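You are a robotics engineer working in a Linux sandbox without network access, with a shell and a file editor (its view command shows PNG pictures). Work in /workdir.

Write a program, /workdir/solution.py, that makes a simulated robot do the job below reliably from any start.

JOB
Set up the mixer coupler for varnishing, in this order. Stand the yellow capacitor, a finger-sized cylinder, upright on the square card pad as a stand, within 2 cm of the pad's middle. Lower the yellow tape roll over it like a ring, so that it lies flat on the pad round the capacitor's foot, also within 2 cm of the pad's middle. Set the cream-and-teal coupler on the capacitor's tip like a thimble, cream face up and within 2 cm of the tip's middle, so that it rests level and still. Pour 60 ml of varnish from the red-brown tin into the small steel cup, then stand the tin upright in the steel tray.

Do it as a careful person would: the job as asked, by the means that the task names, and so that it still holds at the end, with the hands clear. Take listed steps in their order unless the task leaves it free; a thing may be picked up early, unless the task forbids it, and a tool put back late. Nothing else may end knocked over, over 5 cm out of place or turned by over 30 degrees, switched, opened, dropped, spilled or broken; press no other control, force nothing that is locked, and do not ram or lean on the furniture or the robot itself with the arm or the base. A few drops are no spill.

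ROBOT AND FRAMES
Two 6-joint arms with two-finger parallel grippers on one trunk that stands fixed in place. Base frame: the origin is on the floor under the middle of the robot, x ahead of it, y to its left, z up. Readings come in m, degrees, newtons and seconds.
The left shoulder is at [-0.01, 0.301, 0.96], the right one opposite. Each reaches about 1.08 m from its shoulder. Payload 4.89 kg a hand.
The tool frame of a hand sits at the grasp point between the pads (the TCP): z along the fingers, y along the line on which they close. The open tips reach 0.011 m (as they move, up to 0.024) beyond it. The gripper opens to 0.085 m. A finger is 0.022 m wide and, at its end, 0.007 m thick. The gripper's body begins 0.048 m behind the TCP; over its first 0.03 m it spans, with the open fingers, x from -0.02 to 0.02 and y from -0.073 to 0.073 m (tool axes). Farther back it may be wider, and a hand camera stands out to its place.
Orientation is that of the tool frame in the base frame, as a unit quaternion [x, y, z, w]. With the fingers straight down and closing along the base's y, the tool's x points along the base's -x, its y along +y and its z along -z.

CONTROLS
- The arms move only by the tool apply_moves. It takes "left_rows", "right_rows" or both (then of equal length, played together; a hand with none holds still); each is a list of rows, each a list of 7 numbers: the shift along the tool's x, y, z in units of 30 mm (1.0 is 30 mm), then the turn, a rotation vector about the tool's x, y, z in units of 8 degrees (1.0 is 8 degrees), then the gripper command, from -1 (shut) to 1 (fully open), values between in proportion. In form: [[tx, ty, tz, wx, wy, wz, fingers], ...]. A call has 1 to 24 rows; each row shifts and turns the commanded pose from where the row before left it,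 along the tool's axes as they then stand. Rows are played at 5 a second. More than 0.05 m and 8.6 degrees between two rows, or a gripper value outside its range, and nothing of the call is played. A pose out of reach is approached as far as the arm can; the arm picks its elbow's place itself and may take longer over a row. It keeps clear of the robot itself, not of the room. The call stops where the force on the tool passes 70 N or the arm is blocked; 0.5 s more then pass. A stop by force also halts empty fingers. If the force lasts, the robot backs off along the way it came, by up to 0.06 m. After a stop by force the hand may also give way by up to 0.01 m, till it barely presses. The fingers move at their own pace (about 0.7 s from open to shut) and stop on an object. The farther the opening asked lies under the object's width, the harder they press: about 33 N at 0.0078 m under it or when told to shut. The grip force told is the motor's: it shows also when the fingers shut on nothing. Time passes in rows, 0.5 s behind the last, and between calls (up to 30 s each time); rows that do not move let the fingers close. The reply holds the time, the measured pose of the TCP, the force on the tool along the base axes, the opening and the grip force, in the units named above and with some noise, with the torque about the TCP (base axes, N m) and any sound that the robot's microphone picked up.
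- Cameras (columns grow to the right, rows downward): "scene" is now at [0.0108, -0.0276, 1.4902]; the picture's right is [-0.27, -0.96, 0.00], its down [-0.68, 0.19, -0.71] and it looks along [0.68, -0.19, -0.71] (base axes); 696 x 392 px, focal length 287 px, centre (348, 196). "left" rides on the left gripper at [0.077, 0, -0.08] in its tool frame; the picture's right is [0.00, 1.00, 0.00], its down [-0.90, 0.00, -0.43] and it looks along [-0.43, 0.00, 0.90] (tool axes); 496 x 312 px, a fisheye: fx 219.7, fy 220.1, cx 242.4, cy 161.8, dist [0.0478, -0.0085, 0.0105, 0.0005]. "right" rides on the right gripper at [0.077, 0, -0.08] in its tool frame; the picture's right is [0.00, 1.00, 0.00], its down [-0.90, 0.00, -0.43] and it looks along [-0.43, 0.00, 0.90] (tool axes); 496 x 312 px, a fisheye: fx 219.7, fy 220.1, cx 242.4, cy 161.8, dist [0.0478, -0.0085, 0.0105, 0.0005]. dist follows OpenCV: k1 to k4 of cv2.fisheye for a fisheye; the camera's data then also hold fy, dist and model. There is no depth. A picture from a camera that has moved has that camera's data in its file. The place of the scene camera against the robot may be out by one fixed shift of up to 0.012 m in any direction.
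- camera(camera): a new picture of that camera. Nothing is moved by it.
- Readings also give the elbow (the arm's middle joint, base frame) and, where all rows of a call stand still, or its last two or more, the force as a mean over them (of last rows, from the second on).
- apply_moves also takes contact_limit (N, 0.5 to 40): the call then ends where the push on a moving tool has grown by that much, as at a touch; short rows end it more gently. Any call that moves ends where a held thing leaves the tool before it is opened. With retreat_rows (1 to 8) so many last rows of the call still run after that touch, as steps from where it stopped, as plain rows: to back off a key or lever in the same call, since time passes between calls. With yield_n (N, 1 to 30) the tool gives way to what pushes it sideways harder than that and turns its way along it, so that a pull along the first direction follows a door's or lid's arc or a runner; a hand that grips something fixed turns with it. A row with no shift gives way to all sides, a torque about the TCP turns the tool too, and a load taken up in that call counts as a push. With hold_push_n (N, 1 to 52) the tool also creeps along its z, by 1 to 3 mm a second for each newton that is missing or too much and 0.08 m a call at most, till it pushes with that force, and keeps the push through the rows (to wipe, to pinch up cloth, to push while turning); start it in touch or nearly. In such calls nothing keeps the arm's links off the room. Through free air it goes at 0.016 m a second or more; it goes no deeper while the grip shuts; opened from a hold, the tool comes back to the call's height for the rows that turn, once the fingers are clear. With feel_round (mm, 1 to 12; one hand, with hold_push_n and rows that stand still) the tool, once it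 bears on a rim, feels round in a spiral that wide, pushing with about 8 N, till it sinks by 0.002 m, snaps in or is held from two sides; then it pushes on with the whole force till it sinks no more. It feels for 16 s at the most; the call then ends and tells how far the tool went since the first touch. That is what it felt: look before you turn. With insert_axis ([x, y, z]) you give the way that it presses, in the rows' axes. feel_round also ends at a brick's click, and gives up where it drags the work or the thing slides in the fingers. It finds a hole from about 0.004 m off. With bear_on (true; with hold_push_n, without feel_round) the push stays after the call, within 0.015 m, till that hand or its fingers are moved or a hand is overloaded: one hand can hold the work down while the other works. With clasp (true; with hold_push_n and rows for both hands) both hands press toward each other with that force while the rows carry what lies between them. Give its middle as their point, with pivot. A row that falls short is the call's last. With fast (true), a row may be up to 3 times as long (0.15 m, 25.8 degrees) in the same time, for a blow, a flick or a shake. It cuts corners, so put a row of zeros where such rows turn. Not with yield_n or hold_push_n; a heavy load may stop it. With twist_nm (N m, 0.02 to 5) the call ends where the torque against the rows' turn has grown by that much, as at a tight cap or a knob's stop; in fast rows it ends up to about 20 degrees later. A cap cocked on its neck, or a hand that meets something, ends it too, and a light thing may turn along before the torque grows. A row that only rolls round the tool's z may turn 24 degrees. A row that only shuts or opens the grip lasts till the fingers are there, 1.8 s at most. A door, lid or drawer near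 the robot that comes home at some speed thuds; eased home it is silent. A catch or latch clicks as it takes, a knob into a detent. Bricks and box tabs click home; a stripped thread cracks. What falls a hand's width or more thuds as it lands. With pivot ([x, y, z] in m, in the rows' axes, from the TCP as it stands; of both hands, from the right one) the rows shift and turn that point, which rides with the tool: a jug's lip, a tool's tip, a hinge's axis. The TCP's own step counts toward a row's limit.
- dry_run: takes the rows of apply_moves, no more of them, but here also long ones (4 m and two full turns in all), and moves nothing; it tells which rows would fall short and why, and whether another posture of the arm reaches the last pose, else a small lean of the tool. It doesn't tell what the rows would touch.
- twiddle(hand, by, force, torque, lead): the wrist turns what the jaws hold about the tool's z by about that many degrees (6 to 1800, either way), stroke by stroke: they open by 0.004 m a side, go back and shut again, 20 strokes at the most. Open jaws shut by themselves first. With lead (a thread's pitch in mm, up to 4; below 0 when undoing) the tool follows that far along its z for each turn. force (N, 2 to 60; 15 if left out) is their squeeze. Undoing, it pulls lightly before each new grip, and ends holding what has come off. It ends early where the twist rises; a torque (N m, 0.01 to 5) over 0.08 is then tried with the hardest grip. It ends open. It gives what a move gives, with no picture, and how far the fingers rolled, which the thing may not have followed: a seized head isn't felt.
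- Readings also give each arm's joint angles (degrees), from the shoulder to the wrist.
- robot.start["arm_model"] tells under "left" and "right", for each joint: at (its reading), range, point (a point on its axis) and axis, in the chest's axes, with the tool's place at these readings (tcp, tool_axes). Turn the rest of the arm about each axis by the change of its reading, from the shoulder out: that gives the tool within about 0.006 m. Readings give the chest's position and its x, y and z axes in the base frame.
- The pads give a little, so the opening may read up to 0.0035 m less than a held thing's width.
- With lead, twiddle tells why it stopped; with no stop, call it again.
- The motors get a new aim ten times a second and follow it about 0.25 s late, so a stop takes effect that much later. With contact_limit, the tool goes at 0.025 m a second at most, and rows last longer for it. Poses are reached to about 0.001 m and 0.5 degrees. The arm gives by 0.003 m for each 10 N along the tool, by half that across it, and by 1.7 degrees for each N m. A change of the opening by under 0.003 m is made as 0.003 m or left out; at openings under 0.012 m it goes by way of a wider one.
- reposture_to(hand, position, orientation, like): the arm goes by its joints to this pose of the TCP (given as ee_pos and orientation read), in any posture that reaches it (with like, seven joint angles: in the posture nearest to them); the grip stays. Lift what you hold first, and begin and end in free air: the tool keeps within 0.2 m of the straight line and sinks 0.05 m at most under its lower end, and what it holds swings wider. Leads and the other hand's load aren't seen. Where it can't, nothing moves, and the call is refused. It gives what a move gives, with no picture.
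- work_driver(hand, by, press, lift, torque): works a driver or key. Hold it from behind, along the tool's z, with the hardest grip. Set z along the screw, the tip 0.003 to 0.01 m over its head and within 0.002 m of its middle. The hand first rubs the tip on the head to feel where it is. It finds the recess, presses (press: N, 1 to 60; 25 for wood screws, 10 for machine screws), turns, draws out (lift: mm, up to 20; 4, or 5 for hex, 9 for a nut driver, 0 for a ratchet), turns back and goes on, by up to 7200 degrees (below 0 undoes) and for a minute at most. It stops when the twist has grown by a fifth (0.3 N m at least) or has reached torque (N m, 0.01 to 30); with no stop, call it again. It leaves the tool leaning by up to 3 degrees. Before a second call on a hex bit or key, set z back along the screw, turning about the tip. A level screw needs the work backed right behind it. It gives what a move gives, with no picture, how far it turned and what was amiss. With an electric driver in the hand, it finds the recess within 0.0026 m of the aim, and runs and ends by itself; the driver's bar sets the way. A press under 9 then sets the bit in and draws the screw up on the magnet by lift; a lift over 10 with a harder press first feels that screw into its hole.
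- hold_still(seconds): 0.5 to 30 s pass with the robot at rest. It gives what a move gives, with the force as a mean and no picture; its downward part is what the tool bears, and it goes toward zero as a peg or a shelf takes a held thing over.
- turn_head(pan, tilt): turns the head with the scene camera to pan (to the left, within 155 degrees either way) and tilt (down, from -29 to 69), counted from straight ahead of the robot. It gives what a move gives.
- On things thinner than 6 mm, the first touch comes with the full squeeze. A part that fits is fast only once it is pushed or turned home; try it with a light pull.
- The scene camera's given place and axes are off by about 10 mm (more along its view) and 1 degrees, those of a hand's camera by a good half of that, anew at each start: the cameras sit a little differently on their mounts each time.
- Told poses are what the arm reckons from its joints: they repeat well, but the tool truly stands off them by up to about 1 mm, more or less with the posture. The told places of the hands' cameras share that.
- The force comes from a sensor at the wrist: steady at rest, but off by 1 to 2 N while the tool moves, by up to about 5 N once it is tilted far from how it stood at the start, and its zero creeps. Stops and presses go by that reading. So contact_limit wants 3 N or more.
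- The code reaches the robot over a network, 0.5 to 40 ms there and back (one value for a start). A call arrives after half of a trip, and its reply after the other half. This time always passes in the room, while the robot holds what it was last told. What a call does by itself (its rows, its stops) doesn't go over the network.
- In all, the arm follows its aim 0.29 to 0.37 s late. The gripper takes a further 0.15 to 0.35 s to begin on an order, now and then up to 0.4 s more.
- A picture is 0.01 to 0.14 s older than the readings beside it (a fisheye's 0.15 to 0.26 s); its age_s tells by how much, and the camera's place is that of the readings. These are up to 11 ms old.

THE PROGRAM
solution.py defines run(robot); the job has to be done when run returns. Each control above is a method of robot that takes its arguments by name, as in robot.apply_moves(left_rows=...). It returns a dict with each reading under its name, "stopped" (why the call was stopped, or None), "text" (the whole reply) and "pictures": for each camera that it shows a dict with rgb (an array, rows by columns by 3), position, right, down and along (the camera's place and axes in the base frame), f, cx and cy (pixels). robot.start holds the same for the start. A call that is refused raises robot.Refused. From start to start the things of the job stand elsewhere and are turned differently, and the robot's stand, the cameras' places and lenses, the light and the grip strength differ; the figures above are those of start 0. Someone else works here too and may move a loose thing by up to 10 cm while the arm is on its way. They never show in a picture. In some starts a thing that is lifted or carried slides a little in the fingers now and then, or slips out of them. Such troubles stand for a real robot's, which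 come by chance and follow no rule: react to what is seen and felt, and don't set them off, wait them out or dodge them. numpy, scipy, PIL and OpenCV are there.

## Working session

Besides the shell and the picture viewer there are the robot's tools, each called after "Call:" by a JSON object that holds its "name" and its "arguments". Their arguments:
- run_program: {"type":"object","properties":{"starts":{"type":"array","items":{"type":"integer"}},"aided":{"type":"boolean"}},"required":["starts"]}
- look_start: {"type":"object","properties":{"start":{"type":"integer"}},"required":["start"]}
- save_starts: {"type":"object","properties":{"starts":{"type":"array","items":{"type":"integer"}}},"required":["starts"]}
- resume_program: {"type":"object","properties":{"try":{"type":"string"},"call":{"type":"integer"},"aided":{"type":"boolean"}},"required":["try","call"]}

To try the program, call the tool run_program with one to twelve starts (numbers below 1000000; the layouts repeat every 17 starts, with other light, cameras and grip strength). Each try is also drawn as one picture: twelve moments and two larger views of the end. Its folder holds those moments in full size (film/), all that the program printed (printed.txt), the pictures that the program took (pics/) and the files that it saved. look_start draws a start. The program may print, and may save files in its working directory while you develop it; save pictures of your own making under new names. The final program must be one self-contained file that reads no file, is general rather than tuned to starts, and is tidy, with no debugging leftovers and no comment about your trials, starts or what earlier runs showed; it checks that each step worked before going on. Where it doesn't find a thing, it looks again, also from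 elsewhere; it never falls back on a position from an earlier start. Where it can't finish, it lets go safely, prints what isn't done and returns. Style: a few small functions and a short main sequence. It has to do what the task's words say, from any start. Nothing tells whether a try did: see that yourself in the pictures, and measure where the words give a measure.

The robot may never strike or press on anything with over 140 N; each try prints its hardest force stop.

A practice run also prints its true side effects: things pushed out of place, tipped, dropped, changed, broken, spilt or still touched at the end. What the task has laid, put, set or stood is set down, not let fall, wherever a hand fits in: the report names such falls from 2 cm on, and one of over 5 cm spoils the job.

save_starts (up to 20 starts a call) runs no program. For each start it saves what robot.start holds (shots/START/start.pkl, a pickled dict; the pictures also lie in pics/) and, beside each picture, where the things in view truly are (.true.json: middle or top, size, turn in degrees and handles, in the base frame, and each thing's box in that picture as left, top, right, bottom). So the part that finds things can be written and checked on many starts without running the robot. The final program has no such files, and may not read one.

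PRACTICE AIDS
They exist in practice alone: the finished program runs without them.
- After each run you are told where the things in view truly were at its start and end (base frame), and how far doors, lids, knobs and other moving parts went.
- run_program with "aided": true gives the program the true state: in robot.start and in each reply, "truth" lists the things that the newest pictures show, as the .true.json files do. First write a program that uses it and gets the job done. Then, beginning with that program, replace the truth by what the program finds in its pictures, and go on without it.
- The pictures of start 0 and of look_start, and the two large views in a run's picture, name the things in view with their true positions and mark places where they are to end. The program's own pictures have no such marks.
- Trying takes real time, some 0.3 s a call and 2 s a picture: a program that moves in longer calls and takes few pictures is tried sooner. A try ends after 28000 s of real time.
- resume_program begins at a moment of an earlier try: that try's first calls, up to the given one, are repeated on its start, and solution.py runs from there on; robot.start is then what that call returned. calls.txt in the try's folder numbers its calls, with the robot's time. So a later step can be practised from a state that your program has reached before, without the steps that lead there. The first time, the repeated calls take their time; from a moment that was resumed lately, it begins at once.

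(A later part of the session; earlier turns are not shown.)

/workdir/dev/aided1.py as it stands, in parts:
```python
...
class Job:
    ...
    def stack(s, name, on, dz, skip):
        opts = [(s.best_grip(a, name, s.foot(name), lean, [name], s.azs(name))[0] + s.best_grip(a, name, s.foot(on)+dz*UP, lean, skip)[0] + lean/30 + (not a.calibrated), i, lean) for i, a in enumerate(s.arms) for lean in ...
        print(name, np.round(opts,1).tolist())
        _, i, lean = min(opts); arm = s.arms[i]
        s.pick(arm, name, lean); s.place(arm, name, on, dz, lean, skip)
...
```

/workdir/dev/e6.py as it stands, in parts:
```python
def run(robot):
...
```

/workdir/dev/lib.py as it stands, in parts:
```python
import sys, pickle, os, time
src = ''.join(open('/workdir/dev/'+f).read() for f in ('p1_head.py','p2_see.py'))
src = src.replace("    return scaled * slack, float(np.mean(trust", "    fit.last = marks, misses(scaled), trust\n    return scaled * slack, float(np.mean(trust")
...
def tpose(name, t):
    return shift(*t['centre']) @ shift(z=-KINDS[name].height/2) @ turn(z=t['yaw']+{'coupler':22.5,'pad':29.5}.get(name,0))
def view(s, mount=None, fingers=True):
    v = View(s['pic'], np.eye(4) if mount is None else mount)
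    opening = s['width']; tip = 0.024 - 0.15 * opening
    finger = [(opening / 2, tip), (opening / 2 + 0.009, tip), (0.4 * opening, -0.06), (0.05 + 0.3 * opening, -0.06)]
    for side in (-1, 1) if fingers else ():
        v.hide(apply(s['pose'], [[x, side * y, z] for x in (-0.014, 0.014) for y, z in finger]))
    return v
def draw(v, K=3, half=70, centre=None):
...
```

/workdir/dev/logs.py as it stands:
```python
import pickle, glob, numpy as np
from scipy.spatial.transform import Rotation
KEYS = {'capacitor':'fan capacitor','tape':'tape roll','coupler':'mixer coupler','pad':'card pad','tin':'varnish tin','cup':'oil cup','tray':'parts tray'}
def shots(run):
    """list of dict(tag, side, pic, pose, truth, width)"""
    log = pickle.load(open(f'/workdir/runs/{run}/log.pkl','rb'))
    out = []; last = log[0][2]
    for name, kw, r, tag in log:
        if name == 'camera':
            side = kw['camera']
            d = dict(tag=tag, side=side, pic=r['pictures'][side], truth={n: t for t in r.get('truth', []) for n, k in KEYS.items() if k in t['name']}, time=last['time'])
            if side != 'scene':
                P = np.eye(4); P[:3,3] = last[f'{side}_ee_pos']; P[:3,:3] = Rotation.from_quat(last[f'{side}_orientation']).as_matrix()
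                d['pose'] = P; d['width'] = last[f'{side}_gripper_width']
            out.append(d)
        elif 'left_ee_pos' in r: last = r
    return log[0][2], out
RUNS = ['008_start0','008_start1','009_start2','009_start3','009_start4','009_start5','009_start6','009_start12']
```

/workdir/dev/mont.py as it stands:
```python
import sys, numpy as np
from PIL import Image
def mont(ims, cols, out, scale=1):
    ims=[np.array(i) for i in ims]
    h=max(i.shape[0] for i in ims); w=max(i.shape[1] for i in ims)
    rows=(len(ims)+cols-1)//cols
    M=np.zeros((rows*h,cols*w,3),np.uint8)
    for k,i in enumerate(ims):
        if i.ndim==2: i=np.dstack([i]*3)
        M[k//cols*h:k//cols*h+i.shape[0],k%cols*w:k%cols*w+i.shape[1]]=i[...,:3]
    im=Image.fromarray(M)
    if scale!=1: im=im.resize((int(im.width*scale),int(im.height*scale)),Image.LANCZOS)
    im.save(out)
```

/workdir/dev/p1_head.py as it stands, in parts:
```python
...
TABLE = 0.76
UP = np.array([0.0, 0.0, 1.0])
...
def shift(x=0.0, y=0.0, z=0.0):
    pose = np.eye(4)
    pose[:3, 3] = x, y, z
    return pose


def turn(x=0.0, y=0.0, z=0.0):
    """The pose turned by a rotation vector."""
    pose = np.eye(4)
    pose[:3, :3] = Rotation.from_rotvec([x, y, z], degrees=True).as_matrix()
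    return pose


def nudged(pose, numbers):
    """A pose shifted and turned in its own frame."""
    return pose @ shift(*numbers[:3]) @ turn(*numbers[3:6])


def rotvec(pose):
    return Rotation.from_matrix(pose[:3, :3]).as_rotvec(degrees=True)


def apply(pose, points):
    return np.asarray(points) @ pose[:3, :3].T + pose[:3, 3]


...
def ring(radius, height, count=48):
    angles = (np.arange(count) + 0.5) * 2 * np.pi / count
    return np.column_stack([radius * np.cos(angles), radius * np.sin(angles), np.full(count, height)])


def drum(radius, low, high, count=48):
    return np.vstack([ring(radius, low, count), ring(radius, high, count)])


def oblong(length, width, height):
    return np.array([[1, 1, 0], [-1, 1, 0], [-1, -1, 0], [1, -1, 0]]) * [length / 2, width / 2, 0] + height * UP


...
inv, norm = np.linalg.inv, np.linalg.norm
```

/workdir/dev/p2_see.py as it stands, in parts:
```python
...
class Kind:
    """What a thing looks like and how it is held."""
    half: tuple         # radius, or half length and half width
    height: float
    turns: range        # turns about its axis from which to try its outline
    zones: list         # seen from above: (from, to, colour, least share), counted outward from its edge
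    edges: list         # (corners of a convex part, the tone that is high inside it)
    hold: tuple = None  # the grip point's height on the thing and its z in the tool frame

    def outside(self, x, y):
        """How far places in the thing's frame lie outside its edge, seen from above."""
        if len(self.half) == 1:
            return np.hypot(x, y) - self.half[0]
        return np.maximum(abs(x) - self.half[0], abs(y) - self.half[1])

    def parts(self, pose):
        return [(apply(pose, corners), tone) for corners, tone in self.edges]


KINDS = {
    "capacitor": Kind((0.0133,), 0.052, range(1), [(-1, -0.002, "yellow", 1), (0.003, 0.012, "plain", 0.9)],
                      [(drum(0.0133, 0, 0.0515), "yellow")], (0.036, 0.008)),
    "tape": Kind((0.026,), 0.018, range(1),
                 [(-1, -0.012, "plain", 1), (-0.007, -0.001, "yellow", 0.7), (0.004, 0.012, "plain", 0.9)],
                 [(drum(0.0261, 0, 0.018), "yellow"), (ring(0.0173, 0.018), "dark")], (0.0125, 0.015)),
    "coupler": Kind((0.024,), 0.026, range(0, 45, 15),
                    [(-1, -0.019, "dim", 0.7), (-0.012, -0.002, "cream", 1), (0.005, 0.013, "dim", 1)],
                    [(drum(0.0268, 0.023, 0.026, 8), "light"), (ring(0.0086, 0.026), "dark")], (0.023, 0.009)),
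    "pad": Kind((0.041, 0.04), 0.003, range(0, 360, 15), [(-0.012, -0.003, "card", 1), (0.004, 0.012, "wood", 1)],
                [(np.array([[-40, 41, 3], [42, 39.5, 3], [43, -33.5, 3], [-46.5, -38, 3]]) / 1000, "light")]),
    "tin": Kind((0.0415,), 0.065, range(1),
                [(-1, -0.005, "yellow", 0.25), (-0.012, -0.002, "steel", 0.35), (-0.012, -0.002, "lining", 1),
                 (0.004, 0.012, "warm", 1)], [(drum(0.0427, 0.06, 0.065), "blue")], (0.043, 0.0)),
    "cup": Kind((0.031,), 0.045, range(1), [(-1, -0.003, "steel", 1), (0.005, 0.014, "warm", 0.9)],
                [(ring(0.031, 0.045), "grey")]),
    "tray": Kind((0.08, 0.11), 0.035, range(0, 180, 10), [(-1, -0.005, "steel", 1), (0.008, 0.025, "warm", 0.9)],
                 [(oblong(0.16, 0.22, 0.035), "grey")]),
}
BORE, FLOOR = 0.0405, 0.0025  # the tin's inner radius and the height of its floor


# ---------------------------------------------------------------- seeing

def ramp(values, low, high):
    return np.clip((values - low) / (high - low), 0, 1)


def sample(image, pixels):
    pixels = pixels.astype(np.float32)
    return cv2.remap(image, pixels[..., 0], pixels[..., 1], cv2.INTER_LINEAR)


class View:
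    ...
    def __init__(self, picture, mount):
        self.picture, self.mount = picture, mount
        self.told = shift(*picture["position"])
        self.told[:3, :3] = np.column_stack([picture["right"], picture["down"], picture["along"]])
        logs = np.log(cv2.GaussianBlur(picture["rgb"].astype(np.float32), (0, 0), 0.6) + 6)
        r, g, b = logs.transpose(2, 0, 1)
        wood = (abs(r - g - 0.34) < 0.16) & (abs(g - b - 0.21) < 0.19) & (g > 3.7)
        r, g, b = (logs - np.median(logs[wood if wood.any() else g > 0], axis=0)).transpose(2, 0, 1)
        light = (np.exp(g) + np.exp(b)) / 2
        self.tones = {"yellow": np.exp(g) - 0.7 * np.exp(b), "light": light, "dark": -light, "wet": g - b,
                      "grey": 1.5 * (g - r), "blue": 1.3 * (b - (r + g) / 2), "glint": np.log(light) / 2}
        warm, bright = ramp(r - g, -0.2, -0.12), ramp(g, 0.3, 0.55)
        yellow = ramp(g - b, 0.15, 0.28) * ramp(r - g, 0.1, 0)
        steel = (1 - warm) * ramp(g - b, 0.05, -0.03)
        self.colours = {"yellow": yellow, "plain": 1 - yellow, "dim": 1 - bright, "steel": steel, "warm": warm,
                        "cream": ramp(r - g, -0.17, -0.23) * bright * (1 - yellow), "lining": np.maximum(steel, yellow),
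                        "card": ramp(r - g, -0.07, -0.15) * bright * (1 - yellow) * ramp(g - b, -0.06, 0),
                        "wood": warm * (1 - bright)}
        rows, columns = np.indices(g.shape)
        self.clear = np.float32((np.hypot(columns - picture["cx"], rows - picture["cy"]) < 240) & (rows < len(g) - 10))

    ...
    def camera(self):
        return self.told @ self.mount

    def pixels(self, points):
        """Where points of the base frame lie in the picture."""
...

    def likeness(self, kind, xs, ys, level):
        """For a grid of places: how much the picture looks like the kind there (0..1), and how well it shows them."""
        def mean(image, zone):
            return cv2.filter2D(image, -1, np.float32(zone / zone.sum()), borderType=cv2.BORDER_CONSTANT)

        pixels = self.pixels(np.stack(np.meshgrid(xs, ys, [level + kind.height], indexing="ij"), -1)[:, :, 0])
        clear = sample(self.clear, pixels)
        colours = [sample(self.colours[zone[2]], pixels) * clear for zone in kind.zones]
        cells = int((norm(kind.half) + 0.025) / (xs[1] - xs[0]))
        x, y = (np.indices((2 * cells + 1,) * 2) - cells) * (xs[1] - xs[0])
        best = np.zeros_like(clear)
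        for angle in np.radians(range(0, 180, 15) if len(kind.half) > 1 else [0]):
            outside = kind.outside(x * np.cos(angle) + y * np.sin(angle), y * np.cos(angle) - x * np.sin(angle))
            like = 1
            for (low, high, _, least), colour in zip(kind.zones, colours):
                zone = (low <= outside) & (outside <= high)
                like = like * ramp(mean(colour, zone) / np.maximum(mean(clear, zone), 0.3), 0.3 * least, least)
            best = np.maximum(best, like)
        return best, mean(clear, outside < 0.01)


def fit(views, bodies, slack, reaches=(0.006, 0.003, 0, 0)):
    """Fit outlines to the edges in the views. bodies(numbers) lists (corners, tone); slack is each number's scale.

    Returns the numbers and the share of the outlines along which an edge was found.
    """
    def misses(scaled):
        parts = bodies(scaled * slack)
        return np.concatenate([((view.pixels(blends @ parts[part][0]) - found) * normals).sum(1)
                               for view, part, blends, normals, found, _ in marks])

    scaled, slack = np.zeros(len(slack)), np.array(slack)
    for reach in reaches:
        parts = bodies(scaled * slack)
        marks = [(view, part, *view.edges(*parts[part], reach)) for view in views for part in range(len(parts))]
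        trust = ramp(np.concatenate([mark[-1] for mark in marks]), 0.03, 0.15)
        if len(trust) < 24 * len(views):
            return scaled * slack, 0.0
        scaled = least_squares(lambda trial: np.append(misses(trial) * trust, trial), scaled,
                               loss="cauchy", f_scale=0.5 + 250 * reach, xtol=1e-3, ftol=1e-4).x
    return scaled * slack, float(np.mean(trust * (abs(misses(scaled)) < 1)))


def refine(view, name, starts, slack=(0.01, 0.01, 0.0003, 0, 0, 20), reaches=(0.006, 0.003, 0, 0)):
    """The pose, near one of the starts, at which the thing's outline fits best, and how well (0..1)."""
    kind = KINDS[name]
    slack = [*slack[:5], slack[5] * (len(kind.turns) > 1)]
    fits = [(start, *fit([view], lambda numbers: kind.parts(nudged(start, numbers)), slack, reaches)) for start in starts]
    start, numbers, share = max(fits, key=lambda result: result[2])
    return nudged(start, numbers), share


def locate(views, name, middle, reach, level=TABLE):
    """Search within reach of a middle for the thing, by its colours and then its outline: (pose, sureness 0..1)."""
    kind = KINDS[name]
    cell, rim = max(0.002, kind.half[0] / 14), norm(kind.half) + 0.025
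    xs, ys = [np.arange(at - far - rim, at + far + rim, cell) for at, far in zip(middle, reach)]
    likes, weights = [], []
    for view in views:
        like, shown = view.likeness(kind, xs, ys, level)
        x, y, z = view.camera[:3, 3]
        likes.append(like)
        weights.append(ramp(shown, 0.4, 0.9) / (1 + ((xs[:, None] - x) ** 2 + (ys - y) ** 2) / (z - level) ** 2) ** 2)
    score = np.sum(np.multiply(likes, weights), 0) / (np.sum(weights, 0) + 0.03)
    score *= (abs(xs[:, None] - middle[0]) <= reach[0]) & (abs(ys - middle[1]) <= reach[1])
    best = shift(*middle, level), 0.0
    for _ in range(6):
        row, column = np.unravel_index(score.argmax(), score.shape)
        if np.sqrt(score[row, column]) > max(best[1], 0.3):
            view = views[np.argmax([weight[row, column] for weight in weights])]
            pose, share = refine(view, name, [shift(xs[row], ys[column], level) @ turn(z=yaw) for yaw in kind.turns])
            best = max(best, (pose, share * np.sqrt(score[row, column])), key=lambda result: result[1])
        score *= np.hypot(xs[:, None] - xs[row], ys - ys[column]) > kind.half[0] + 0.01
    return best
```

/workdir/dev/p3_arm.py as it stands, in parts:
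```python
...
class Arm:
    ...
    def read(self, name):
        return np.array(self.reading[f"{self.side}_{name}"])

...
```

Call:
{"name": "run_program", "arguments": {"starts": [17,18,19,20,21,22,23,24,25,26,27,28], "aided": true}}

```text
start 17: the program ran to its end; ended at 28 s after 23 calls; force stops 0; side effects: none; picture: runs/010_start17/film.png
truly, at the start (base frame, m): 2.25 microfarad fan capacitor middle [0.61, -0.41, 0.786], turned 39.0 degrees; corrugated card pad middle [0.776, -0.351, 0.761], turned 131.0 degrees; insulating tape roll middle [0.746, -0.56, 0.769], turned -71.0 degrees; mixer coupler middle [0.863, -0.516, 0.773], turned 132.0 degrees; varnish tin middle [0.781, -0.103, 0.792], turned -75.0 degrees; steel oil cup middle [0.63, -0.288, 0.783], turned 37.0 degrees; steel parts tray middle [0.746, 0.281, 0.777], turned -66.0 degrees
truly, at the end (base frame, m): 2.25 microfarad fan capacitor middle [0.61, -0.41, 0.786], turned 39.0 degrees; corrugated card pad middle [0.776, -0.351, 0.761], turned 131.0 degrees; insulating tape roll middle [0.746, -0.56, 0.769], turned -71.0 degrees; mixer coupler middle [0.863, -0.516, 0.773], turned 132.0 degrees; varnish tin middle [0.781, -0.103, 0.792], turned -75.0 degrees; steel oil cup middle [0.63, -0.288, 0.783], turned 37.0 degrees; steel parts tray middle [0.746, 0.281, 0.777], turned -66.0 degrees
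truly, parts that move: stator shaft slides from 0 (shut) to 10 (open) mm: 0 at the start, 0 to 0 on the way, 0 at the end

start 18: the program ran to its end; ended at 32 s after 23 calls; force stops 0; side effects: none; picture: runs/010_start18/film.png
truly, at the start (base frame, m): 2.25 microfarad fan capacitor middle [0.666, -0.109, 0.786], turned 156.0 degrees; corrugated card pad middle [0.781, 0.142, 0.761], turned -168.0 degrees; insulating tape roll middle [0.744, -0.299, 0.769], turned 97.0 degrees; mixer coupler middle [0.745, -0.045, 0.773], turned 6.0 degrees; varnish tin middle [0.731, 0.275, 0.792], turned -3.0 degrees; steel oil cup middle [0.92, 0.176, 0.783], turned 178.0 degrees; steel parts tray middle [0.804, 0.495, 0.777], turned -2.0 degrees
truly, at the end (base frame, m): 2.25 microfarad fan capacitor middle [0.666, -0.109, 0.786], turned 156.0 degrees; corrugated card pad middle [0.781, 0.142, 0.761], turned -168.0 degrees; insulating tape roll middle [0.744, -0.299, 0.769], turned 97.0 degrees; mixer coupler middle [0.745, -0.045, 0.773], turned 6.0 degrees; varnish tin middle [0.731, 0.275, 0.792], turned -3.0 degrees; steel oil cup middle [0.92, 0.176, 0.783], turned 178.0 degrees; steel parts tray middle [0.804, 0.495, 0.777], turned -2.0 degrees
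truly, parts that move: stator shaft slides from 0 (shut) to 10 (open) mm: 0 at the start, 0 to 0 on the way, 0 at the end

start 19: the program ran to its end; ended at 30 s after 23 calls; force stops 0; side effects: none; picture: runs/010_start19/film.png
truly, at the start (base frame, m): 2.25 microfarad fan capacitor middle [0.934, -0.253, 0.786], turned 109.0 degrees; corrugated card pad middle [0.728, 0.008, 0.761], turned 37.0 degrees; insulating tape roll middle [0.811, -0.246, 0.769], turned -1.0 degrees; mixer coupler middle [0.713, -0.168, 0.773], turned -82.0 degrees; varnish tin middle [0.98, 0.371, 0.792], turned 86.0 degrees; steel oil cup middle [0.732, 0.146, 0.783], turned 145.0 degrees; steel parts tray middle [0.797, 0.339, 0.777], turned 179.0 degrees
truly, at the end (base frame, m): 2.25 microfarad fan capacitor middle [0.934, -0.253, 0.786], turned 109.0 degrees; corrugated card pad middle [0.728, 0.008, 0.761], turned 37.0 degrees; insulating tape roll middle [0.811, -0.246, 0.769], turned -1.0 degrees; mixer coupler middle [0.713, -0.168, 0.773], turned -82.0 degrees; varnish tin middle [0.98, 0.371, 0.792], turned 86.0 degrees; steel oil cup middle [0.732, 0.146, 0.783], turned 145.0 degrees; steel parts tray middle [0.797, 0.339, 0.777], turned 179.0 degrees
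truly, parts that move: stator shaft slides from 0 (shut) to 10 (open) mm: 0 at the start, 0 to 0 on the way, 0 at the end

start 20: the program ran to its end; ended at 31 s after 23 calls; force stops 0; side effects: none; picture: runs/010_start20/film.png
truly, at the start (base frame, m): 2.25 microfarad fan capacitor middle [0.742, -0.223, 0.786], turned 22.0 degrees; corrugated card pad middle [0.759, 0.047, 0.761], turned 7.0 degrees; insulating tape roll middle [0.761, -0.306, 0.769], turned -8.0 degrees; mixer coupler middle [0.867, 0.064, 0.773], turned 46.0 degrees; varnish tin middle [0.714, 0.303, 0.792], turned 90.0 degrees; steel oil cup middle [0.834, 0.377, 0.783], turned -21.0 degrees; steel parts tray middle [0.863, 0.603, 0.777], turned 137.0 degrees; spare black lead middle [0.985, 0.257, 0.762]
truly, at the end (base frame, m): 2.25 microfarad fan capacitor middle [0.742, -0.223, 0.786], turned 22.0 degrees; corrugated card pad middle [0.759, 0.047, 0.761], turned 7.0 degrees; insulating tape roll middle [0.761, -0.306, 0.769], turned -8.0 degrees; mixer coupler middle [0.867, 0.064, 0.773], turned 46.0 degrees; varnish tin middle [0.714, 0.303, 0.792], turned 90.0 degrees; steel oil cup middle [0.834, 0.377, 0.783], turned -21.0 degrees; steel parts tray middle [0.863, 0.603, 0.777], turned 137.0 degrees
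truly, parts that move: stator shaft slides from 0 (shut) to 10 (open) mm: 0 at the start, 0 to 0 on the way, 0 at the end

start 21: the program ran to its end; ended at 31 s after 23 calls; force stops 0; side effects: none; picture: runs/010_start21/film.png
truly, at the start (base frame, m): 2.25 microfarad fan capacitor middle [0.859, -0.259, 0.786], turned 9.0 degrees; corrugated card pad middle [0.637, -0.016, 0.761], turned 5.0 degrees; insulating tape roll middle [0.736, -0.074, 0.769], turned -127.0 degrees; mixer coupler middle [0.683, -0.309, 0.773], turned 149.0 degrees; varnish tin middle [0.86, 0.311, 0.792], turned -171.0 degrees; steel oil cup middle [0.799, 0.177, 0.783], turned -43.0 degrees; steel parts tray middle [0.676, 0.627, 0.777], turned -88.0 degrees; spare black lead middle [0.935, 0.257, 0.762]
truly, at the end (base frame, m): 2.25 microfarad fan capacitor middle [0.859, -0.259, 0.786], turned 9.0 degrees; corrugated card pad middle [0.637, -0.016, 0.761], turned 5.0 degrees; insulating tape roll middle [0.736, -0.074, 0.769], turned -127.0 degrees; mixer coupler middle [0.683, -0.309, 0.773], turned 149.0 degrees; varnish tin middle [0.86, 0.311, 0.792], turned -171.0 degrees; steel oil cup middle [0.799, 0.177, 0.783], turned -43.0 degrees; steel parts tray middle [0.676, 0.627, 0.777], turned -88.0 degrees
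truly, parts that move: stator shaft slides from 0 (shut) to 10 (open) mm: 0 at the start, 0 to 0 on the way, 0 at the end

start 22: the program ran to its end; ended at 30 s after 23 calls; force stops 0; side effects: none; picture: runs/010_start22/film.png
truly, at the start (base frame, m): 2.25 microfarad fan capacitor middle [0.746, -0.519, 0.786], turned -68.0 degrees; corrugated card pad middle [0.683, -0.109, 0.761], turned -62.0 degrees; insulating tape roll middle [0.724, -0.457, 0.769], turned 0.0 degrees; mixer coupler middle [0.662, -0.267, 0.773], turned -96.0 degrees; varnish tin middle [0.758, 0.074, 0.792], turned 29.0 degrees; steel oil cup middle [0.641, 0.134, 0.783], turned -157.0 degrees; steel parts tray middle [0.687, 0.37, 0.777], turned 159.0 degrees
truly, at the end (base frame, m): 2.25 microfarad fan capacitor middle [0.746, -0.519, 0.786], turned -68.0 degrees; corrugated card pad middle [0.683, -0.109, 0.761], turned -62.0 degrees; insulating tape roll middle [0.724, -0.457, 0.769], turned 0.0 degrees; mixer coupler middle [0.662, -0.267, 0.773], turned -96.0 degrees; varnish tin middle [0.758, 0.074, 0.792], turned 29.0 degrees; steel oil cup middle [0.641, 0.134, 0.783], turned -157.0 degrees; steel parts tray middle [0.687, 0.37, 0.777], turned 159.0 degrees
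truly, parts that move: stator shaft slides from 0 (shut) to 10 (open) mm: 0 at the start, 0 to 0 on the way, 0 at the end

start 23: the program ran to its end; ended at 30 s after 23 calls; force stops 0; side effects: none; picture: runs/010_start23/film.png
truly, at the start (base frame, m): 2.25 microfarad fan capacitor middle [0.695, -0.307, 0.786], turned -131.0 degrees; corrugated card pad middle [0.665, 0.02, 0.761], turned -86.0 degrees; insulating tape roll middle [0.651, -0.215, 0.769], turned 7.0 degrees; mixer coupler middle [0.716, -0.142, 0.773], turned -171.0 degrees; varnish tin middle [0.59, 0.228, 0.792], turned 171.0 degrees; steel oil cup middle [0.689, 0.237, 0.783], turned 86.0 degrees; steel parts tray middle [0.738, 0.472, 0.777], turned 155.0 degrees; test probe middle [0.818, -0.166, 0.763], turned 0.0 degrees; test probe middle [0.838, -0.173, 0.763], turned 0.0 degrees
truly, at the end (base frame, m): 2.25 microfarad fan capacitor middle [0.695, -0.307, 0.786], turned -131.0 degrees; corrugated card pad middle [0.665, 0.02, 0.761], turned -86.0 degrees; insulating tape roll middle [0.651, -0.215, 0.769], turned 7.0 degrees; mixer coupler middle [0.716, -0.142, 0.773], turned -171.0 degrees; varnish tin middle [0.59, 0.228, 0.792], turned 171.0 degrees; steel oil cup middle [0.689, 0.237, 0.783], turned 86.0 degrees; steel parts tray middle [0.738, 0.472, 0.777], turned 155.0 degrees
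truly, parts that move: stator shaft slides from 0 (shut) to 10 (open) mm: 0 at the start, 0 to 0 on the way, 0 at the end; blue motor shaft turns from 0 (shut) to 360 (open) degrees: -0 at the start, -0 to -0 on the way, -0 at the end

start 24: the program ran to its end; ended at 28 s after 23 calls; force stops 0; side effects: none; picture: runs/010_start24/film.png
truly, at the start (base frame, m): 2.25 microfarad fan capacitor middle [0.832, -0.348, 0.786], turned -113.0 degrees; corrugated card pad middle [0.736, -0.212, 0.761], turned 60.0 degrees; insulating tape roll middle [0.867, -0.489, 0.769], turned 137.0 degrees; mixer coupler middle [0.661, -0.393, 0.773], turned -16.0 degrees; varnish tin middle [0.638, -0.072, 0.792], turned -38.0 degrees; steel oil cup middle [0.792, -0.057, 0.783], turned 106.0 degrees; steel parts tray middle [0.751, 0.283, 0.777], turned -168.0 degrees
truly, at the end (base frame, m): 2.25 microfarad fan capacitor middle [0.832, -0.348, 0.786], turned -113.0 degrees; corrugated card pad middle [0.736, -0.212, 0.761], turned 60.0 degrees; insulating tape roll middle [0.867, -0.489, 0.769], turned 137.0 degrees; mixer coupler middle [0.661, -0.393, 0.773], turned -16.0 degrees; varnish tin middle [0.638, -0.072, 0.792], turned -38.0 degrees; steel oil cup middle [0.792, -0.057, 0.783], turned 106.0 degrees; steel parts tray middle [0.751, 0.283, 0.777], turned -168.0 degrees
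truly, parts that move: stator shaft slides from 0 (shut) to 10 (open) mm: 0 at the start, 0 to 0 on the way, 0 at the end

start 25: the program ran to its end; ended at 30 s after 23 calls; force stops 0; side effects: none; picture: runs/010_start25/film.png
truly, at the start (base frame, m): 2.25 microfarad fan capacitor middle [0.815, -0.492, 0.786], turned -124.0 degrees; corrugated card pad middle [0.748, -0.09, 0.761], turned 171.0 degrees; insulating tape roll middle [0.741, -0.551, 0.769], turned 165.0 degrees; mixer coupler middle [0.635, -0.012, 0.773], turned 125.0 degrees; varnish tin middle [0.745, 0.281, 0.792], turned -65.0 degrees; steel oil cup middle [0.74, 0.066, 0.783], turned -159.0 degrees; steel parts tray middle [0.805, 0.497, 0.777], turned 125.0 degrees
truly, at the end (base frame, m): 2.25 microfarad fan capacitor middle [0.815, -0.492, 0.786], turned -124.0 degrees; corrugated card pad middle [0.748, -0.09, 0.761], turned 171.0 degrees; insulating tape roll middle [0.741, -0.551, 0.769], turned 165.0 degrees; mixer coupler middle [0.635, -0.012, 0.773], turned 125.0 degrees; varnish tin middle [0.745, 0.281, 0.792], turned -65.0 degrees; steel oil cup middle [0.74, 0.066, 0.783], turned -159.0 degrees; steel parts tray middle [0.805, 0.497, 0.777], turned 125.0 degrees
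truly, parts that move: stator shaft slides from 0 (shut) to 10 (open) mm: 0 at the start, 0 to 0 on the way, 0 at the end

start 26: the program ran to its end; ended at 28 s after 23 calls; force stops 0; side effects: none; picture: runs/010_start26/film.png
truly, at the start (base frame, m): 2.25 microfarad fan capacitor middle [0.83, -0.567, 0.786], turned -98.0 degrees; corrugated card pad middle [0.764, -0.267, 0.761], turned 82.0 degrees; insulating tape roll middle [0.676, -0.547, 0.769], turned -78.0 degrees; mixer coupler middle [0.603, -0.533, 0.773], turned 5.0 degrees; varnish tin middle [0.699, 0.091, 0.792], turned -171.0 degrees; steel oil cup middle [0.575, 0.082, 0.783], turned 173.0 degrees; steel parts tray middle [0.682, 0.338, 0.777], turned -121.0 degrees; test probe middle [0.818, -0.116, 0.763], turned 0.0 degrees; test probe middle [0.838, -0.123, 0.763], turned 0.0 degrees; charging cable middle [0.906, 0.106, 0.789]; charging cable plug middle [0.919, 0.163, 0.814], turned -107.0 degrees
truly, at the end (base frame, m): 2.25 microfarad fan capacitor middle [0.83, -0.567, 0.786], turned -98.0 degrees; corrugated card pad middle [0.764, -0.267, 0.761], turned 82.0 degrees; insulating tape roll middle [0.676, -0.547, 0.769], turned -78.0 degrees; mixer coupler middle [0.603, -0.533, 0.773], turned 5.0 degrees; varnish tin middle [0.699, 0.091, 0.792], turned -171.0 degrees; steel oil cup middle [0.575, 0.082, 0.783], turned 173.0 degrees; steel parts tray middle [0.682, 0.338, 0.777], turned -121.0 degrees
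truly, parts that move: stator shaft slides from 0 (shut) to 10 (open) mm: 0 at the start, 0 to 0 on the way, 0 at the end; blue motor shaft turns from 0 (shut) to 360 (open) degrees: -0 at the start, -0 to -0 on the way, -0 at the end

start 27: the program ran to its end; ended at 29 s after 23 calls; force stops 0; side effects: none; picture: runs/010_start27/film.png
truly, at the start (base frame, m): 2.25 microfarad fan capacitor middle [0.791, -0.528, 0.786], turned -116.0 degrees; corrugated card pad middle [0.653, -0.087, 0.761], turned 98.0 degrees; insulating tape roll middle [0.631, -0.496, 0.769], turned -169.0 degrees; mixer coupler middle [0.768, -0.46, 0.773], turned -145.0 degrees; varnish tin middle [0.874, 0.231, 0.792], turned 7.0 degrees; steel oil cup middle [0.621, 0.06, 0.783], turned -48.0 degrees; steel parts tray middle [0.678, 0.478, 0.777], turned -151.0 degrees
truly, at the end (base frame, m): 2.25 microfarad fan capacitor middle [0.791, -0.528, 0.786], turned -116.0 degrees; corrugated card pad middle [0.653, -0.087, 0.761], turned 98.0 degrees; insulating tape roll middle [0.631, -0.496, 0.769], turned -169.0 degrees; mixer coupler middle [0.768, -0.46, 0.773], turned -145.0 degrees; varnish tin middle [0.874, 0.231, 0.792], turned 7.0 degrees; steel oil cup middle [0.621, 0.06, 0.783], turned -48.0 degrees; steel parts tray middle [0.678, 0.478, 0.777], turned -151.0 degrees
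truly, parts that move: stator shaft slides from 0 (shut) to 10 (open) mm: 0 at the start, 0 to 0 on the way, 0 at the end

start 28: the program ran to its end; ended at 30 s after 23 calls; force stops 0; side effects: none; picture: runs/010_start28/film.png
truly, at the start (base frame, m): 2.25 microfarad fan capacitor middle [0.61, -0.225, 0.786], turned -32.0 degrees; corrugated card pad middle [0.732, -0.173, 0.761], turned -107.0 degrees; insulating tape roll middle [0.616, -0.446, 0.769], turned -143.0 degrees; mixer coupler middle [0.756, -0.292, 0.773], turned -159.0 degrees; varnish tin middle [0.763, 0.155, 0.792], turned 1.0 degrees; steel oil cup middle [0.639, 0.006, 0.783], turned -50.0 degrees; steel parts tray middle [0.772, 0.432, 0.777], turned 72.0 degrees; test probe middle [0.868, -0.166, 0.763], turned 0.0 degrees; test probe middle [0.888, -0.173, 0.763], turned 0.0 degrees; stator shaft middle [0.984, -0.29, 0.806], slid to 0.0 (shut 0.0, open 0.01); half-stripped stator middle [0.984, -0.29, 0.772], turned -82.0 degrees
truly, at the end (base frame, m): 2.25 microfarad fan capacitor middle [0.61, -0.225, 0.786], turned -32.0 degrees; corrugated card pad middle [0.732, -0.173, 0.761], turned -107.0 degrees; insulating tape roll middle [0.616, -0.446, 0.769], turned -143.0 degrees; mixer coupler middle [0.756, -0.292, 0.773], turned -159.0 degrees; varnish tin middle [0.763, 0.155, 0.792], turned 1.0 degrees; steel oil cup middle [0.639, 0.006, 0.783], turned -50.0 degrees; steel parts tray middle [0.772, 0.432, 0.777], turned 72.0 degrees
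truly, parts that move: stator shaft slides from 0 (shut) to 10 (open) mm: 0 at the start, 0 to 0 on the way, 0 at the end
```

```bash
cd /workdir/dev; python - <<'E'
s=open('p2_see.py').read()
a=s.index('KINDS = {'); b=s.index('BORE, FLOOR')
s=s[:a]+'''KINDS = {
    "coupler": Kind((0.024,), 0.026, range(0, 45, 15),
                    [(1, -1, -0.019, "dim", 0.7), (1, -0.012, -0.002, "cream", 1), (1, 0.005, 0.013, "dim", 1)],
                    [(drum(0.0268, 0.023, 0.026, 8), "light"), (ring(0.0086, 0.026), "dark")], (0.023, 0.009)),
    "pad": Kind((0.041, 0.04), 0.003, range(0, 360, 15),
                [(1, -0.012, -0.003, "card", 1), (1, 0.004, 0.012, "wood", 1)],
                [(np.array([[-40, 41, 3], [42, 39.5, 3], [43, -33.5, 3], [-46.5, -38, 3]]) / 1000, "light")]),
    "tray": Kind((0.08, 0.11), 0.035, range(-5, 6, 10), [(1, -1, -0.005, "steel", 1), (1, 0.008, 0.025, "warm", 0.9)],
                 [(oblong(0.16, 0.22, 0.035), "grey")]),
    "tape": Kind((0.026,), 0.018, range(1),
                 [(1, -1, -0.012, "plain", 1), (1, -0.007, -0.001, "sunny", 0.8), (0.5, -0.007, 0, "yellow", 0.4),
                  (1, 0.004, 0.012, "dim", 1)],
                 [(drum(0.0261, 0, 0.018), "yellow"), (ring(0.0173, 0.018), "dark")], (0.0125, 0.015)),
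    "capacitor": Kind((0.0133,), 0.052, range(1),
                      [(1, -1, -0.003, "sunny", 1), (0.5, -1, -0.003, "yellow", 1), (0, -1, -0.003, "yellow", 0.9),
                       (0, 0.003, 0.012, "plain", 0.8)], [(drum(0.0133, 0, 0.0515), "yellow")], (0.036, 0.008)),
    "tin": Kind((0.0415,), 0.065, range(1),
                [(1, -1, -0.005, "yellow", 0.25), (1, -0.012, -0.002, "steel", 0.35), (1, -0.012, -0.002, "lining", 1),
                 (1, 0.004, 0.012, "warm", 1)], [(drum(0.0427, 0.06, 0.065), "blue")], (0.043, 0.0)),
    "cup": Kind((0.031,), 0.045, range(1), [(1, -1, -0.003, "steel", 1), (1, 0.005, 0.014, "warm", 0.9)],
                [(ring(0.031, 0.045), "grey")]),
}
'''+s[b:]
s=s.replace('''seen from above: (from, to, colour, least share), counted outward from its edge''','''(share of its height, from and to counted outward from its edge, colour, least share)''')
s=s.replace('''"wood": warm * (1 - bright)}''','''"wood": warm * (1 - bright), "sunny": np.maximum(yellow, bright)}''')
a=s.index('    def likeness'); b=s.index('def fit(')
s=s[:a]+'''    def likeness(self, kind, grid, yaws):
        """For each turn and each place of a grid: how much it looks like the kind, and how well it is seen (0..1)."""
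        def mean(image, zone):
            return cv2.filter2D(image, -1, np.float32(zone / zone.sum()), borderType=cv2.BORDER_CONSTANT)

        cell = norm(grid[1, 0] - grid[0, 0])
        cells = int((norm(kind.half) + 0.025) / cell)
        near = np.dstack([*(np.indices((2 * cells + 1,) * 2) - cells) * cell, np.zeros((2 * cells + 1,) * 2)])
        outsides = [kind.outside(apply(turn(z=-yaw), near)) for yaw in yaws]
        layers = {share: self.pixels(grid + share * kind.height * UP) for share in {zone[0] for zone in kind.zones}}
        likes = 1
        for share, low, high, colour, least in kind.zones:
            clear, coloured = [sample(image, layers[share]) for image in (self.clear, self.clear * self.colours[colour])]
            zones = [(low <= outside) & (outside <= high) for outside in outsides]
            shares = np.array([mean(coloured, zone) / np.maximum(mean(clear, zone), 0.3) for zone in zones])
            likes = likes * ramp(shares, 0.3 * least, least)
        steepness = ((self.camera[2, 3] - grid[..., 2]) / norm(self.camera[:3, 3] - grid, axis=-1)) ** 4
        return likes, steepness * ramp(mean(sample(self.clear, layers[1]), outsides[0] < 0.01), 0.4, 0.9)


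'''+s[b:]
s=s.replace('''    def outside(self, x, y):
        """How far places in the thing's frame lie outside its edge, seen from above."""
        if len(self.half) == 1:
            return np.hypot(x, y) - self.half[0]
        return np.maximum(abs(x) - self.half[0], abs(y) - self.half[1])
''','''    def outside(self, points):
        """How far points in the thing's frame lie outside its edge, seen from above."""
        if len(self.half) == 1:
            return norm(points[..., :2], axis=-1) - self.half[0]
        return (abs(points[..., :2]) - self.half).max(-1)
''')
a=s.index('def locate(')
s=s[:a]+'''def locate(views, name, middle, reach, taken=()):
    """Search round a middle for the thing, by its colours and then its outline: (pose, sureness 0..1).

    It is not sought where other things stand; taken lists these as (kind, pose).
    """
    kind = KINDS[name]
    cell, rim = max(0.002, kind.half[0] / 14), norm(kind.half) + 0.025
    xs, ys = [np.arange(-far - rim, far + rim, cell) for far in reach]
    grid = np.stack(np.meshgrid(xs, ys, [0], indexing="ij"), -1)[:, :, 0] + middle
    yaws = range(0, 180, 15) if len(kind.half) > 1 else [0]
    likes, weights = map(np.array, zip(*[view.likeness(kind, grid, yaws) for view in views]))
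    scores = (likes * weights[:, None]).sum(0) / (weights.sum(0) + 0.1 * weights.max() + 1e-3)
    score = np.sqrt(scores.max(0)) * (abs(xs[:, None]) <= reach[0]) * (abs(ys) <= reach[1])
    for other, pose in taken:
        score *= other.outside(apply(inv(pose), grid)) > 0
    best = shift(*middle), 0.0
    for _ in range(10):
        row, column = np.unravel_index(score.argmax(), score.shape)
        if score[row, column] > max(best[1], 0.3):
            start = shift(*grid[row, column]) @ turn(z=yaws[scores[:, row, column].argmax()])
            fits = [refine(views[index], name, [start @ turn(z=yaw) for yaw in kind.turns])
                    for index in np.argsort(-weights[:, row, column])[:2]]
            pose, share = max(fits, key=lambda result: result[1])
            sureness = score[row, column] * np.mean([share for _, share in fits])
            best = max(best, (pose, sureness), key=lambda result: result[1])
        score *= norm(grid - grid[row, column], axis=-1) > kind.half[0] + 0.01
    return best
'''
s=s.replace('''    return nudged(start, numbers), share
''','''    return nudged(start, numbers), share
''')
open('p2_see.py','w').write(s)
E
cat >> logs.py <<'E'
SURVEYS = [f'010_start{i}' for i in range(17,29)]
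E
cat > t_locate.py <<'E'
from lib import *
import time, sys
from multiprocessing import Pool
def one(run):
    st,S = shots(run)
    S = [s for s in S if s['tag']=='survey']
    V = [view(s) for s in S]
    T = {}
    for s in S: T.update(s['truth'])
    line = run[4:].ljust(8); t0=time.time(); taken=[]
    for n in KINDS:
        p, sc = locate(V, n, (.75,0,TABLE), (.3,.75), taken)
        t = tpose(n,T[n]); dy = (rotvec(inv(t)@p)[2]+45)%90-45
        q, sc2 = locate(V, n, (.75,0,TABLE), (.3,.75), taken+[(Kind(tuple(h+.01 for h in KINDS[n].half),0,0,0,0),t)])
        taken.append((KINDS[n], p))
        line += f" | {n[:3]} {1000*norm((p-t)[:2,3]):3.0f} {sc:.2f}/{sc2:.2f}" + (f' {dy:3.0f}' if n in ('pad','tray') else '')
    return line + f' {time.time()-t0:.0f}s'
cv2.setNumThreads(1)
with Pool(2) as p:
    for l in p.imap(one, RUNS+SURVEYS): print(l, flush=True)
E
OMP_NUM_THREADS=1 OPENBLAS_NUM_THREADS=1 python t_locate.py
```

```text
start0   | cou   6 0.92/0.12 | pad   6 0.93/0.13   1 | tra   3 0.91/0.19  -1 | tap   5 0.71/0.15 | cap   5 0.82/0.26 | tin   7 0.52/0.18 | cup   6 0.59/0.45 36s
start1   | cou   3 0.74/0.16 | pad   4 0.83/0.10   1 | tra   4 0.92/0.20   1 | tap   6 0.50/0.13 | cap   5 0.68/0.25 | tin   4 0.63/0.15 | cup   8 0.60/0.43 35s
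start2   | cou   5 0.78/0.18 | pad  11 0.82/0.10  -1 | tra  12 0.95/0.19  -0 | tap   6 0.54/0.13 | cap   3 0.74/0.25 | tin  13 0.46/0.19 | cup  11 0.68/0.44 32s
start3   | cou   1 0.87/0.00 | pad   1 0.92/0.13   0 | tra   4 0.69/0.22   0 | tap   3 0.85/0.17 | cap   4 0.78/0.27 | tin   2 0.66/0.17 | cup   4 0.82/0.43 33s
start4   | cou   8 0.91/0.38 | pad   6 0.77/0.00   1 | tra  18 0.50/0.19   1 | tap   7 0.74/0.14 | cap   7 0.83/0.23 | tin  12 0.67/0.16 | cup  11 0.90/0.40 32s
start5   | cou   6 0.85/0.33 | pad   6 0.75/0.08   0 | tra   6 0.59/0.22  -1 | tap   6 0.67/0.14 | cap   6 0.66/0.22 | tin   4 0.55/0.18 | cup   4 0.69/0.51 33s
start6   | cou   6 0.91/0.37 | pad   6 0.85/0.11   0 | tra   9 0.95/0.30  -0 | tap   9 0.94/0.15 | cap   7 0.92/0.21 | tin   4 0.50/0.18 | cup   8 0.77/0.40 32s
start12  | cou   3 0.88/0.19 | pad   4 0.89/0.00   0 | tra   6 0.96/0.22  -0 | tap   4 0.44/0.14 | cap   4 0.86/0.24 | tin   4 0.62/0.15 | cup   7 0.70/0.47 30s
start17  | cou   4 0.89/0.33 | pad   4 0.90/0.10  -0 | tra  13 0.95/0.29  -1 | tap   4 0.69/0.15 | cap   3 0.72/0.22 | tin   9 0.65/0.20 | cup   5 0.76/0.45 33s
start18  | cou   5 0.89/0.08 | pad   7 0.88/0.11  -0 | tra   7 0.91/0.18  -0 | tap   6 0.68/0.14 | cap   8 0.77/0.24 | tin   7 0.74/0.18 | cup   9 0.65/0.46 32s
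start19  | cou   8 0.70/0.15 | pad   8 0.74/0.11   0 | tra   7 0.94/0.21   0 | tap   9 0.43/0.16 | cap   9 0.61/0.23 | tin   7 0.50/0.16 | cup   8 0.74/0.27 31s
start20  | cou   5 0.70/0.06 | pad   4 0.84/0.09   0 | tra   8 0.69/0.19   0 | tap   7 0.80/0.14 | cap   7 0.88/0.27 | tin   5 0.74/0.15 | cup   6 0.79/0.49 30s
start21  | cou   8 0.86/0.35 | pad   2 0.75/0.00   1 | tra   2 0.42/0.22   0 | tap   8 0.66/0.16 | cap  11 0.66/0.36 | tin   3 0.75/0.16 | cup   1 0.71/0.46 31s
start22  | cou   3 0.87/0.13 | pad   2 0.80/0.10   1 | tra   8 0.79/0.26  -0 | tap   2 0.88/0.15 | cap   5 0.83/0.27 | tin   3 0.39/0.26 | cup   6 0.57/0.48 33s
start23  | cou   9 0.70/0.30 | pad  10 0.77/0.09  -0 | tra   8 0.93/0.44  -0 | tap   8 0.69/0.16 | cap  10 0.75/0.21 | tin  11 0.42/0.25 | cup   3 0.74/0.40 31s
start24  | cou   4 0.93/0.19 | pad   6 0.88/0.11  -0 | tra  10 0.92/0.33  -0 | tap   6 0.75/0.14 | cap   6 0.83/0.24 | tin  10 0.43/0.18 | cup   8 0.77/0.49 33s
start25  | cou   2 0.97/0.30 | pad   3 0.89/0.09   1 | tra   8 0.93/0.31   1 | tap   6 0.60/0.15 | cap   5 0.71/0.30 | tin   3 0.68/0.16 | cup   6 0.80/0.41 34s
start26  | cou  10 0.92/0.42 | pad   9 0.81/0.12  -0 | tra   7 0.97/0.42  -1 | tap  11 0.76/0.18 | cap  15 0.88/0.63 | tin   9 0.72/0.15 | cup   4 0.68/0.37 32s
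start27  | cou   2 0.97/0.14 | pad   2 0.91/0.09   0 | tra   6 0.76/0.24  -1 | tap   3 0.80/0.17 | cap   2 0.87/0.25 | tin   6 0.42/0.22 | cup   3 0.62/0.47 30s
start28  | cou   4 0.92/0.17 | pad   3 0.91/0.08  -0 | tra   7 0.95/0.31  -1 | tap   3 0.70/0.14 | cap   4 0.77/0.22 | tin  10 0.64/0.18 | cup   6 0.90/0.46 30s
```

```bash
cd /workdir/dev; cat > t_false.py <<'E'
from lib import *
import time, sys
ims=[]
for run,n in [(r,'cup') for r in SURVEYS[:6]]+[('010_start26','tray'),('010_start23','tray'),('010_start26','capacitor'),('010_start26','coupler'),('010_start21','coupler'),('010_start22','tin')]:
    st,S = shots(run)
    S = [s for s in S if s['tag']=='survey']
    V = [view(s) for s in S]
    T = {}
    for s in S: T.update(s['truth'])
    taken = [(KINDS[k], tpose(k,T[k])) for k in KINDS]+[(Kind(tuple(h+.01 for h in KINDS[n].half),0,0,0,0),tpose(n,T[n]))]
    q, sc2 = locate(V, n, (.75,0,TABLE), (.3,.75), taken)
    print(run, n, np.round(q[:2,3],3), round(sc2,2))
    v = min(V, key=lambda v: norm(v.camera[:2,3]-q[:2,3]+[.1,0]))
    _, sh = refine(v, n, [q]); ims.append(draw(v,2,60) if sh else np.zeros((240,240,3),np.uint8))
mont(ims,6,'../pics/m.png')
E
python t_false.py
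```

```text
010_start17 cup [ 0.948 -0.338] 0.45
010_start18 cup [ 0.99  -0.294] 0.46
010_start19 cup [ 1.049 -0.233] 0.27
010_start20 cup [ 1.011 -0.247] 0.49
010_start21 cup [ 0.946 -0.252] 0.46
010_start22 cup [ 0.96  -0.287] 0.48
010_start26 tray [0.458 0.462] 0.42
010_start23 tray [0.452 0.236] 0.44
010_start26 capacitor [ 0.83  -0.582] 0.63
010_start26 coupler [ 1.013 -0.05 ] 0.42
010_start21 coupler [ 1.068 -0.044] 0.35
010_start22 tin [ 1.021 -0.165] 0.26
```

View /workdir/pics/m.png

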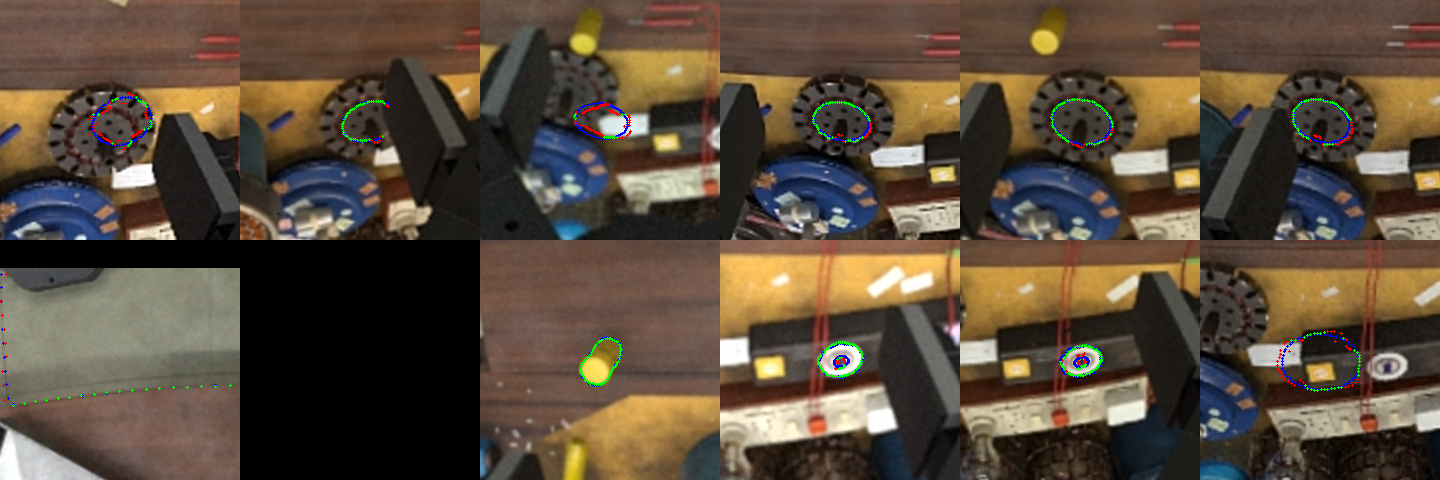

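```bash
cd /workdir/runs; grep -h -E "widths|phase" 00[789]*/out.txt 00[789]*/printed.txt 2>/dev/null | cut -c1-150; echo; grep -l -i "left the tool" */printed.txt */out.txt; for r in 009_start3 009_start4 009_start5; do echo == $r; tail -n 4 $r/printed.txt | cut -c1-200;  tail -n 4 $r/out.txt | cut -c1-200; done; grep -h -E "lifted|cupnear|pour35|pour63|back0" 007*/printed.txt 007*/out.txt | tail -12
```

```text
  widths [0.0811, 0.0833, 0.084, 0.0833] yaw -9.0 30 1
  widths [0.0821, 0.0837, 0.084, 0.0829] yaw 86.0 20 1
  phase 28.09719548517353 0.0807
  widths [0.0821, 0.0835, 0.0835, 0.0823] yaw 89.99999999999999 60 1
  phase 26.61655877958294 0.0811
  widths [0.0835, 0.0835, 0.0818, 0.0799] yaw -171.0 60 1
  phase 20.39352314703727 0.0799
  widths [0.0837, 0.0815, 0.0809, 0.0831] yaw 171.0 50 1
  phase 12.5212598919215 0.08
    w = regrip(sg*ph); print('  phase', ph, w)

009_start5/printed.txt
== 009_start3
  near 243.6 slid [ 0. -0.  0.] tilt 0 w 0.0809 40.4
  over 245.8 slid [ 0. -0. -0.] tilt 0 w 0.0809 40.4
  left 0.009621330469326938 miss [-0.2  0.1  1.6]
  down 250.7 slid [ 0. -0.  0.] tilt 0 w 0.0809 41.0
== 009_start4
  near 232.1 slid [ 1.  1. -0.] tilt 0 w 0.0799 36.9
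  over 235.3 slid [ 0. -0. -0.] tilt 0 w 0.0799 36.8
  left 0.009434511116109675 miss [-0.2 -0.1  1.4]
  down 240.1 slid [-0. -0. -0.] tilt 0 w 0.0799 37.1
== 009_start5
    ~~~~~~~~~~~^^^^^^^^^^^^^^^^^^^^^^^^^^^^^^^^^^^^^^
  File "solution.py", line 168, in follow
    raise Trouble(f"the {self.side} arm was stopped: {why}")
<run_path>.Trouble: the right arm was stopped: stopped in row 9 (right hand): the held thing left the tool; the commanded pose is now the measured one
  left 0.0 miss [ 0.5  0.2 -0.8]
  width 0.0508 30.7
  lifted 88.6 slid [-1. -0.  0.] tilt 0 w 0.0508 30.6
place tape 0.0 70 [ 0.306  7.175 60.47 ]grep: 007*/out.txt: No such file or directory
```

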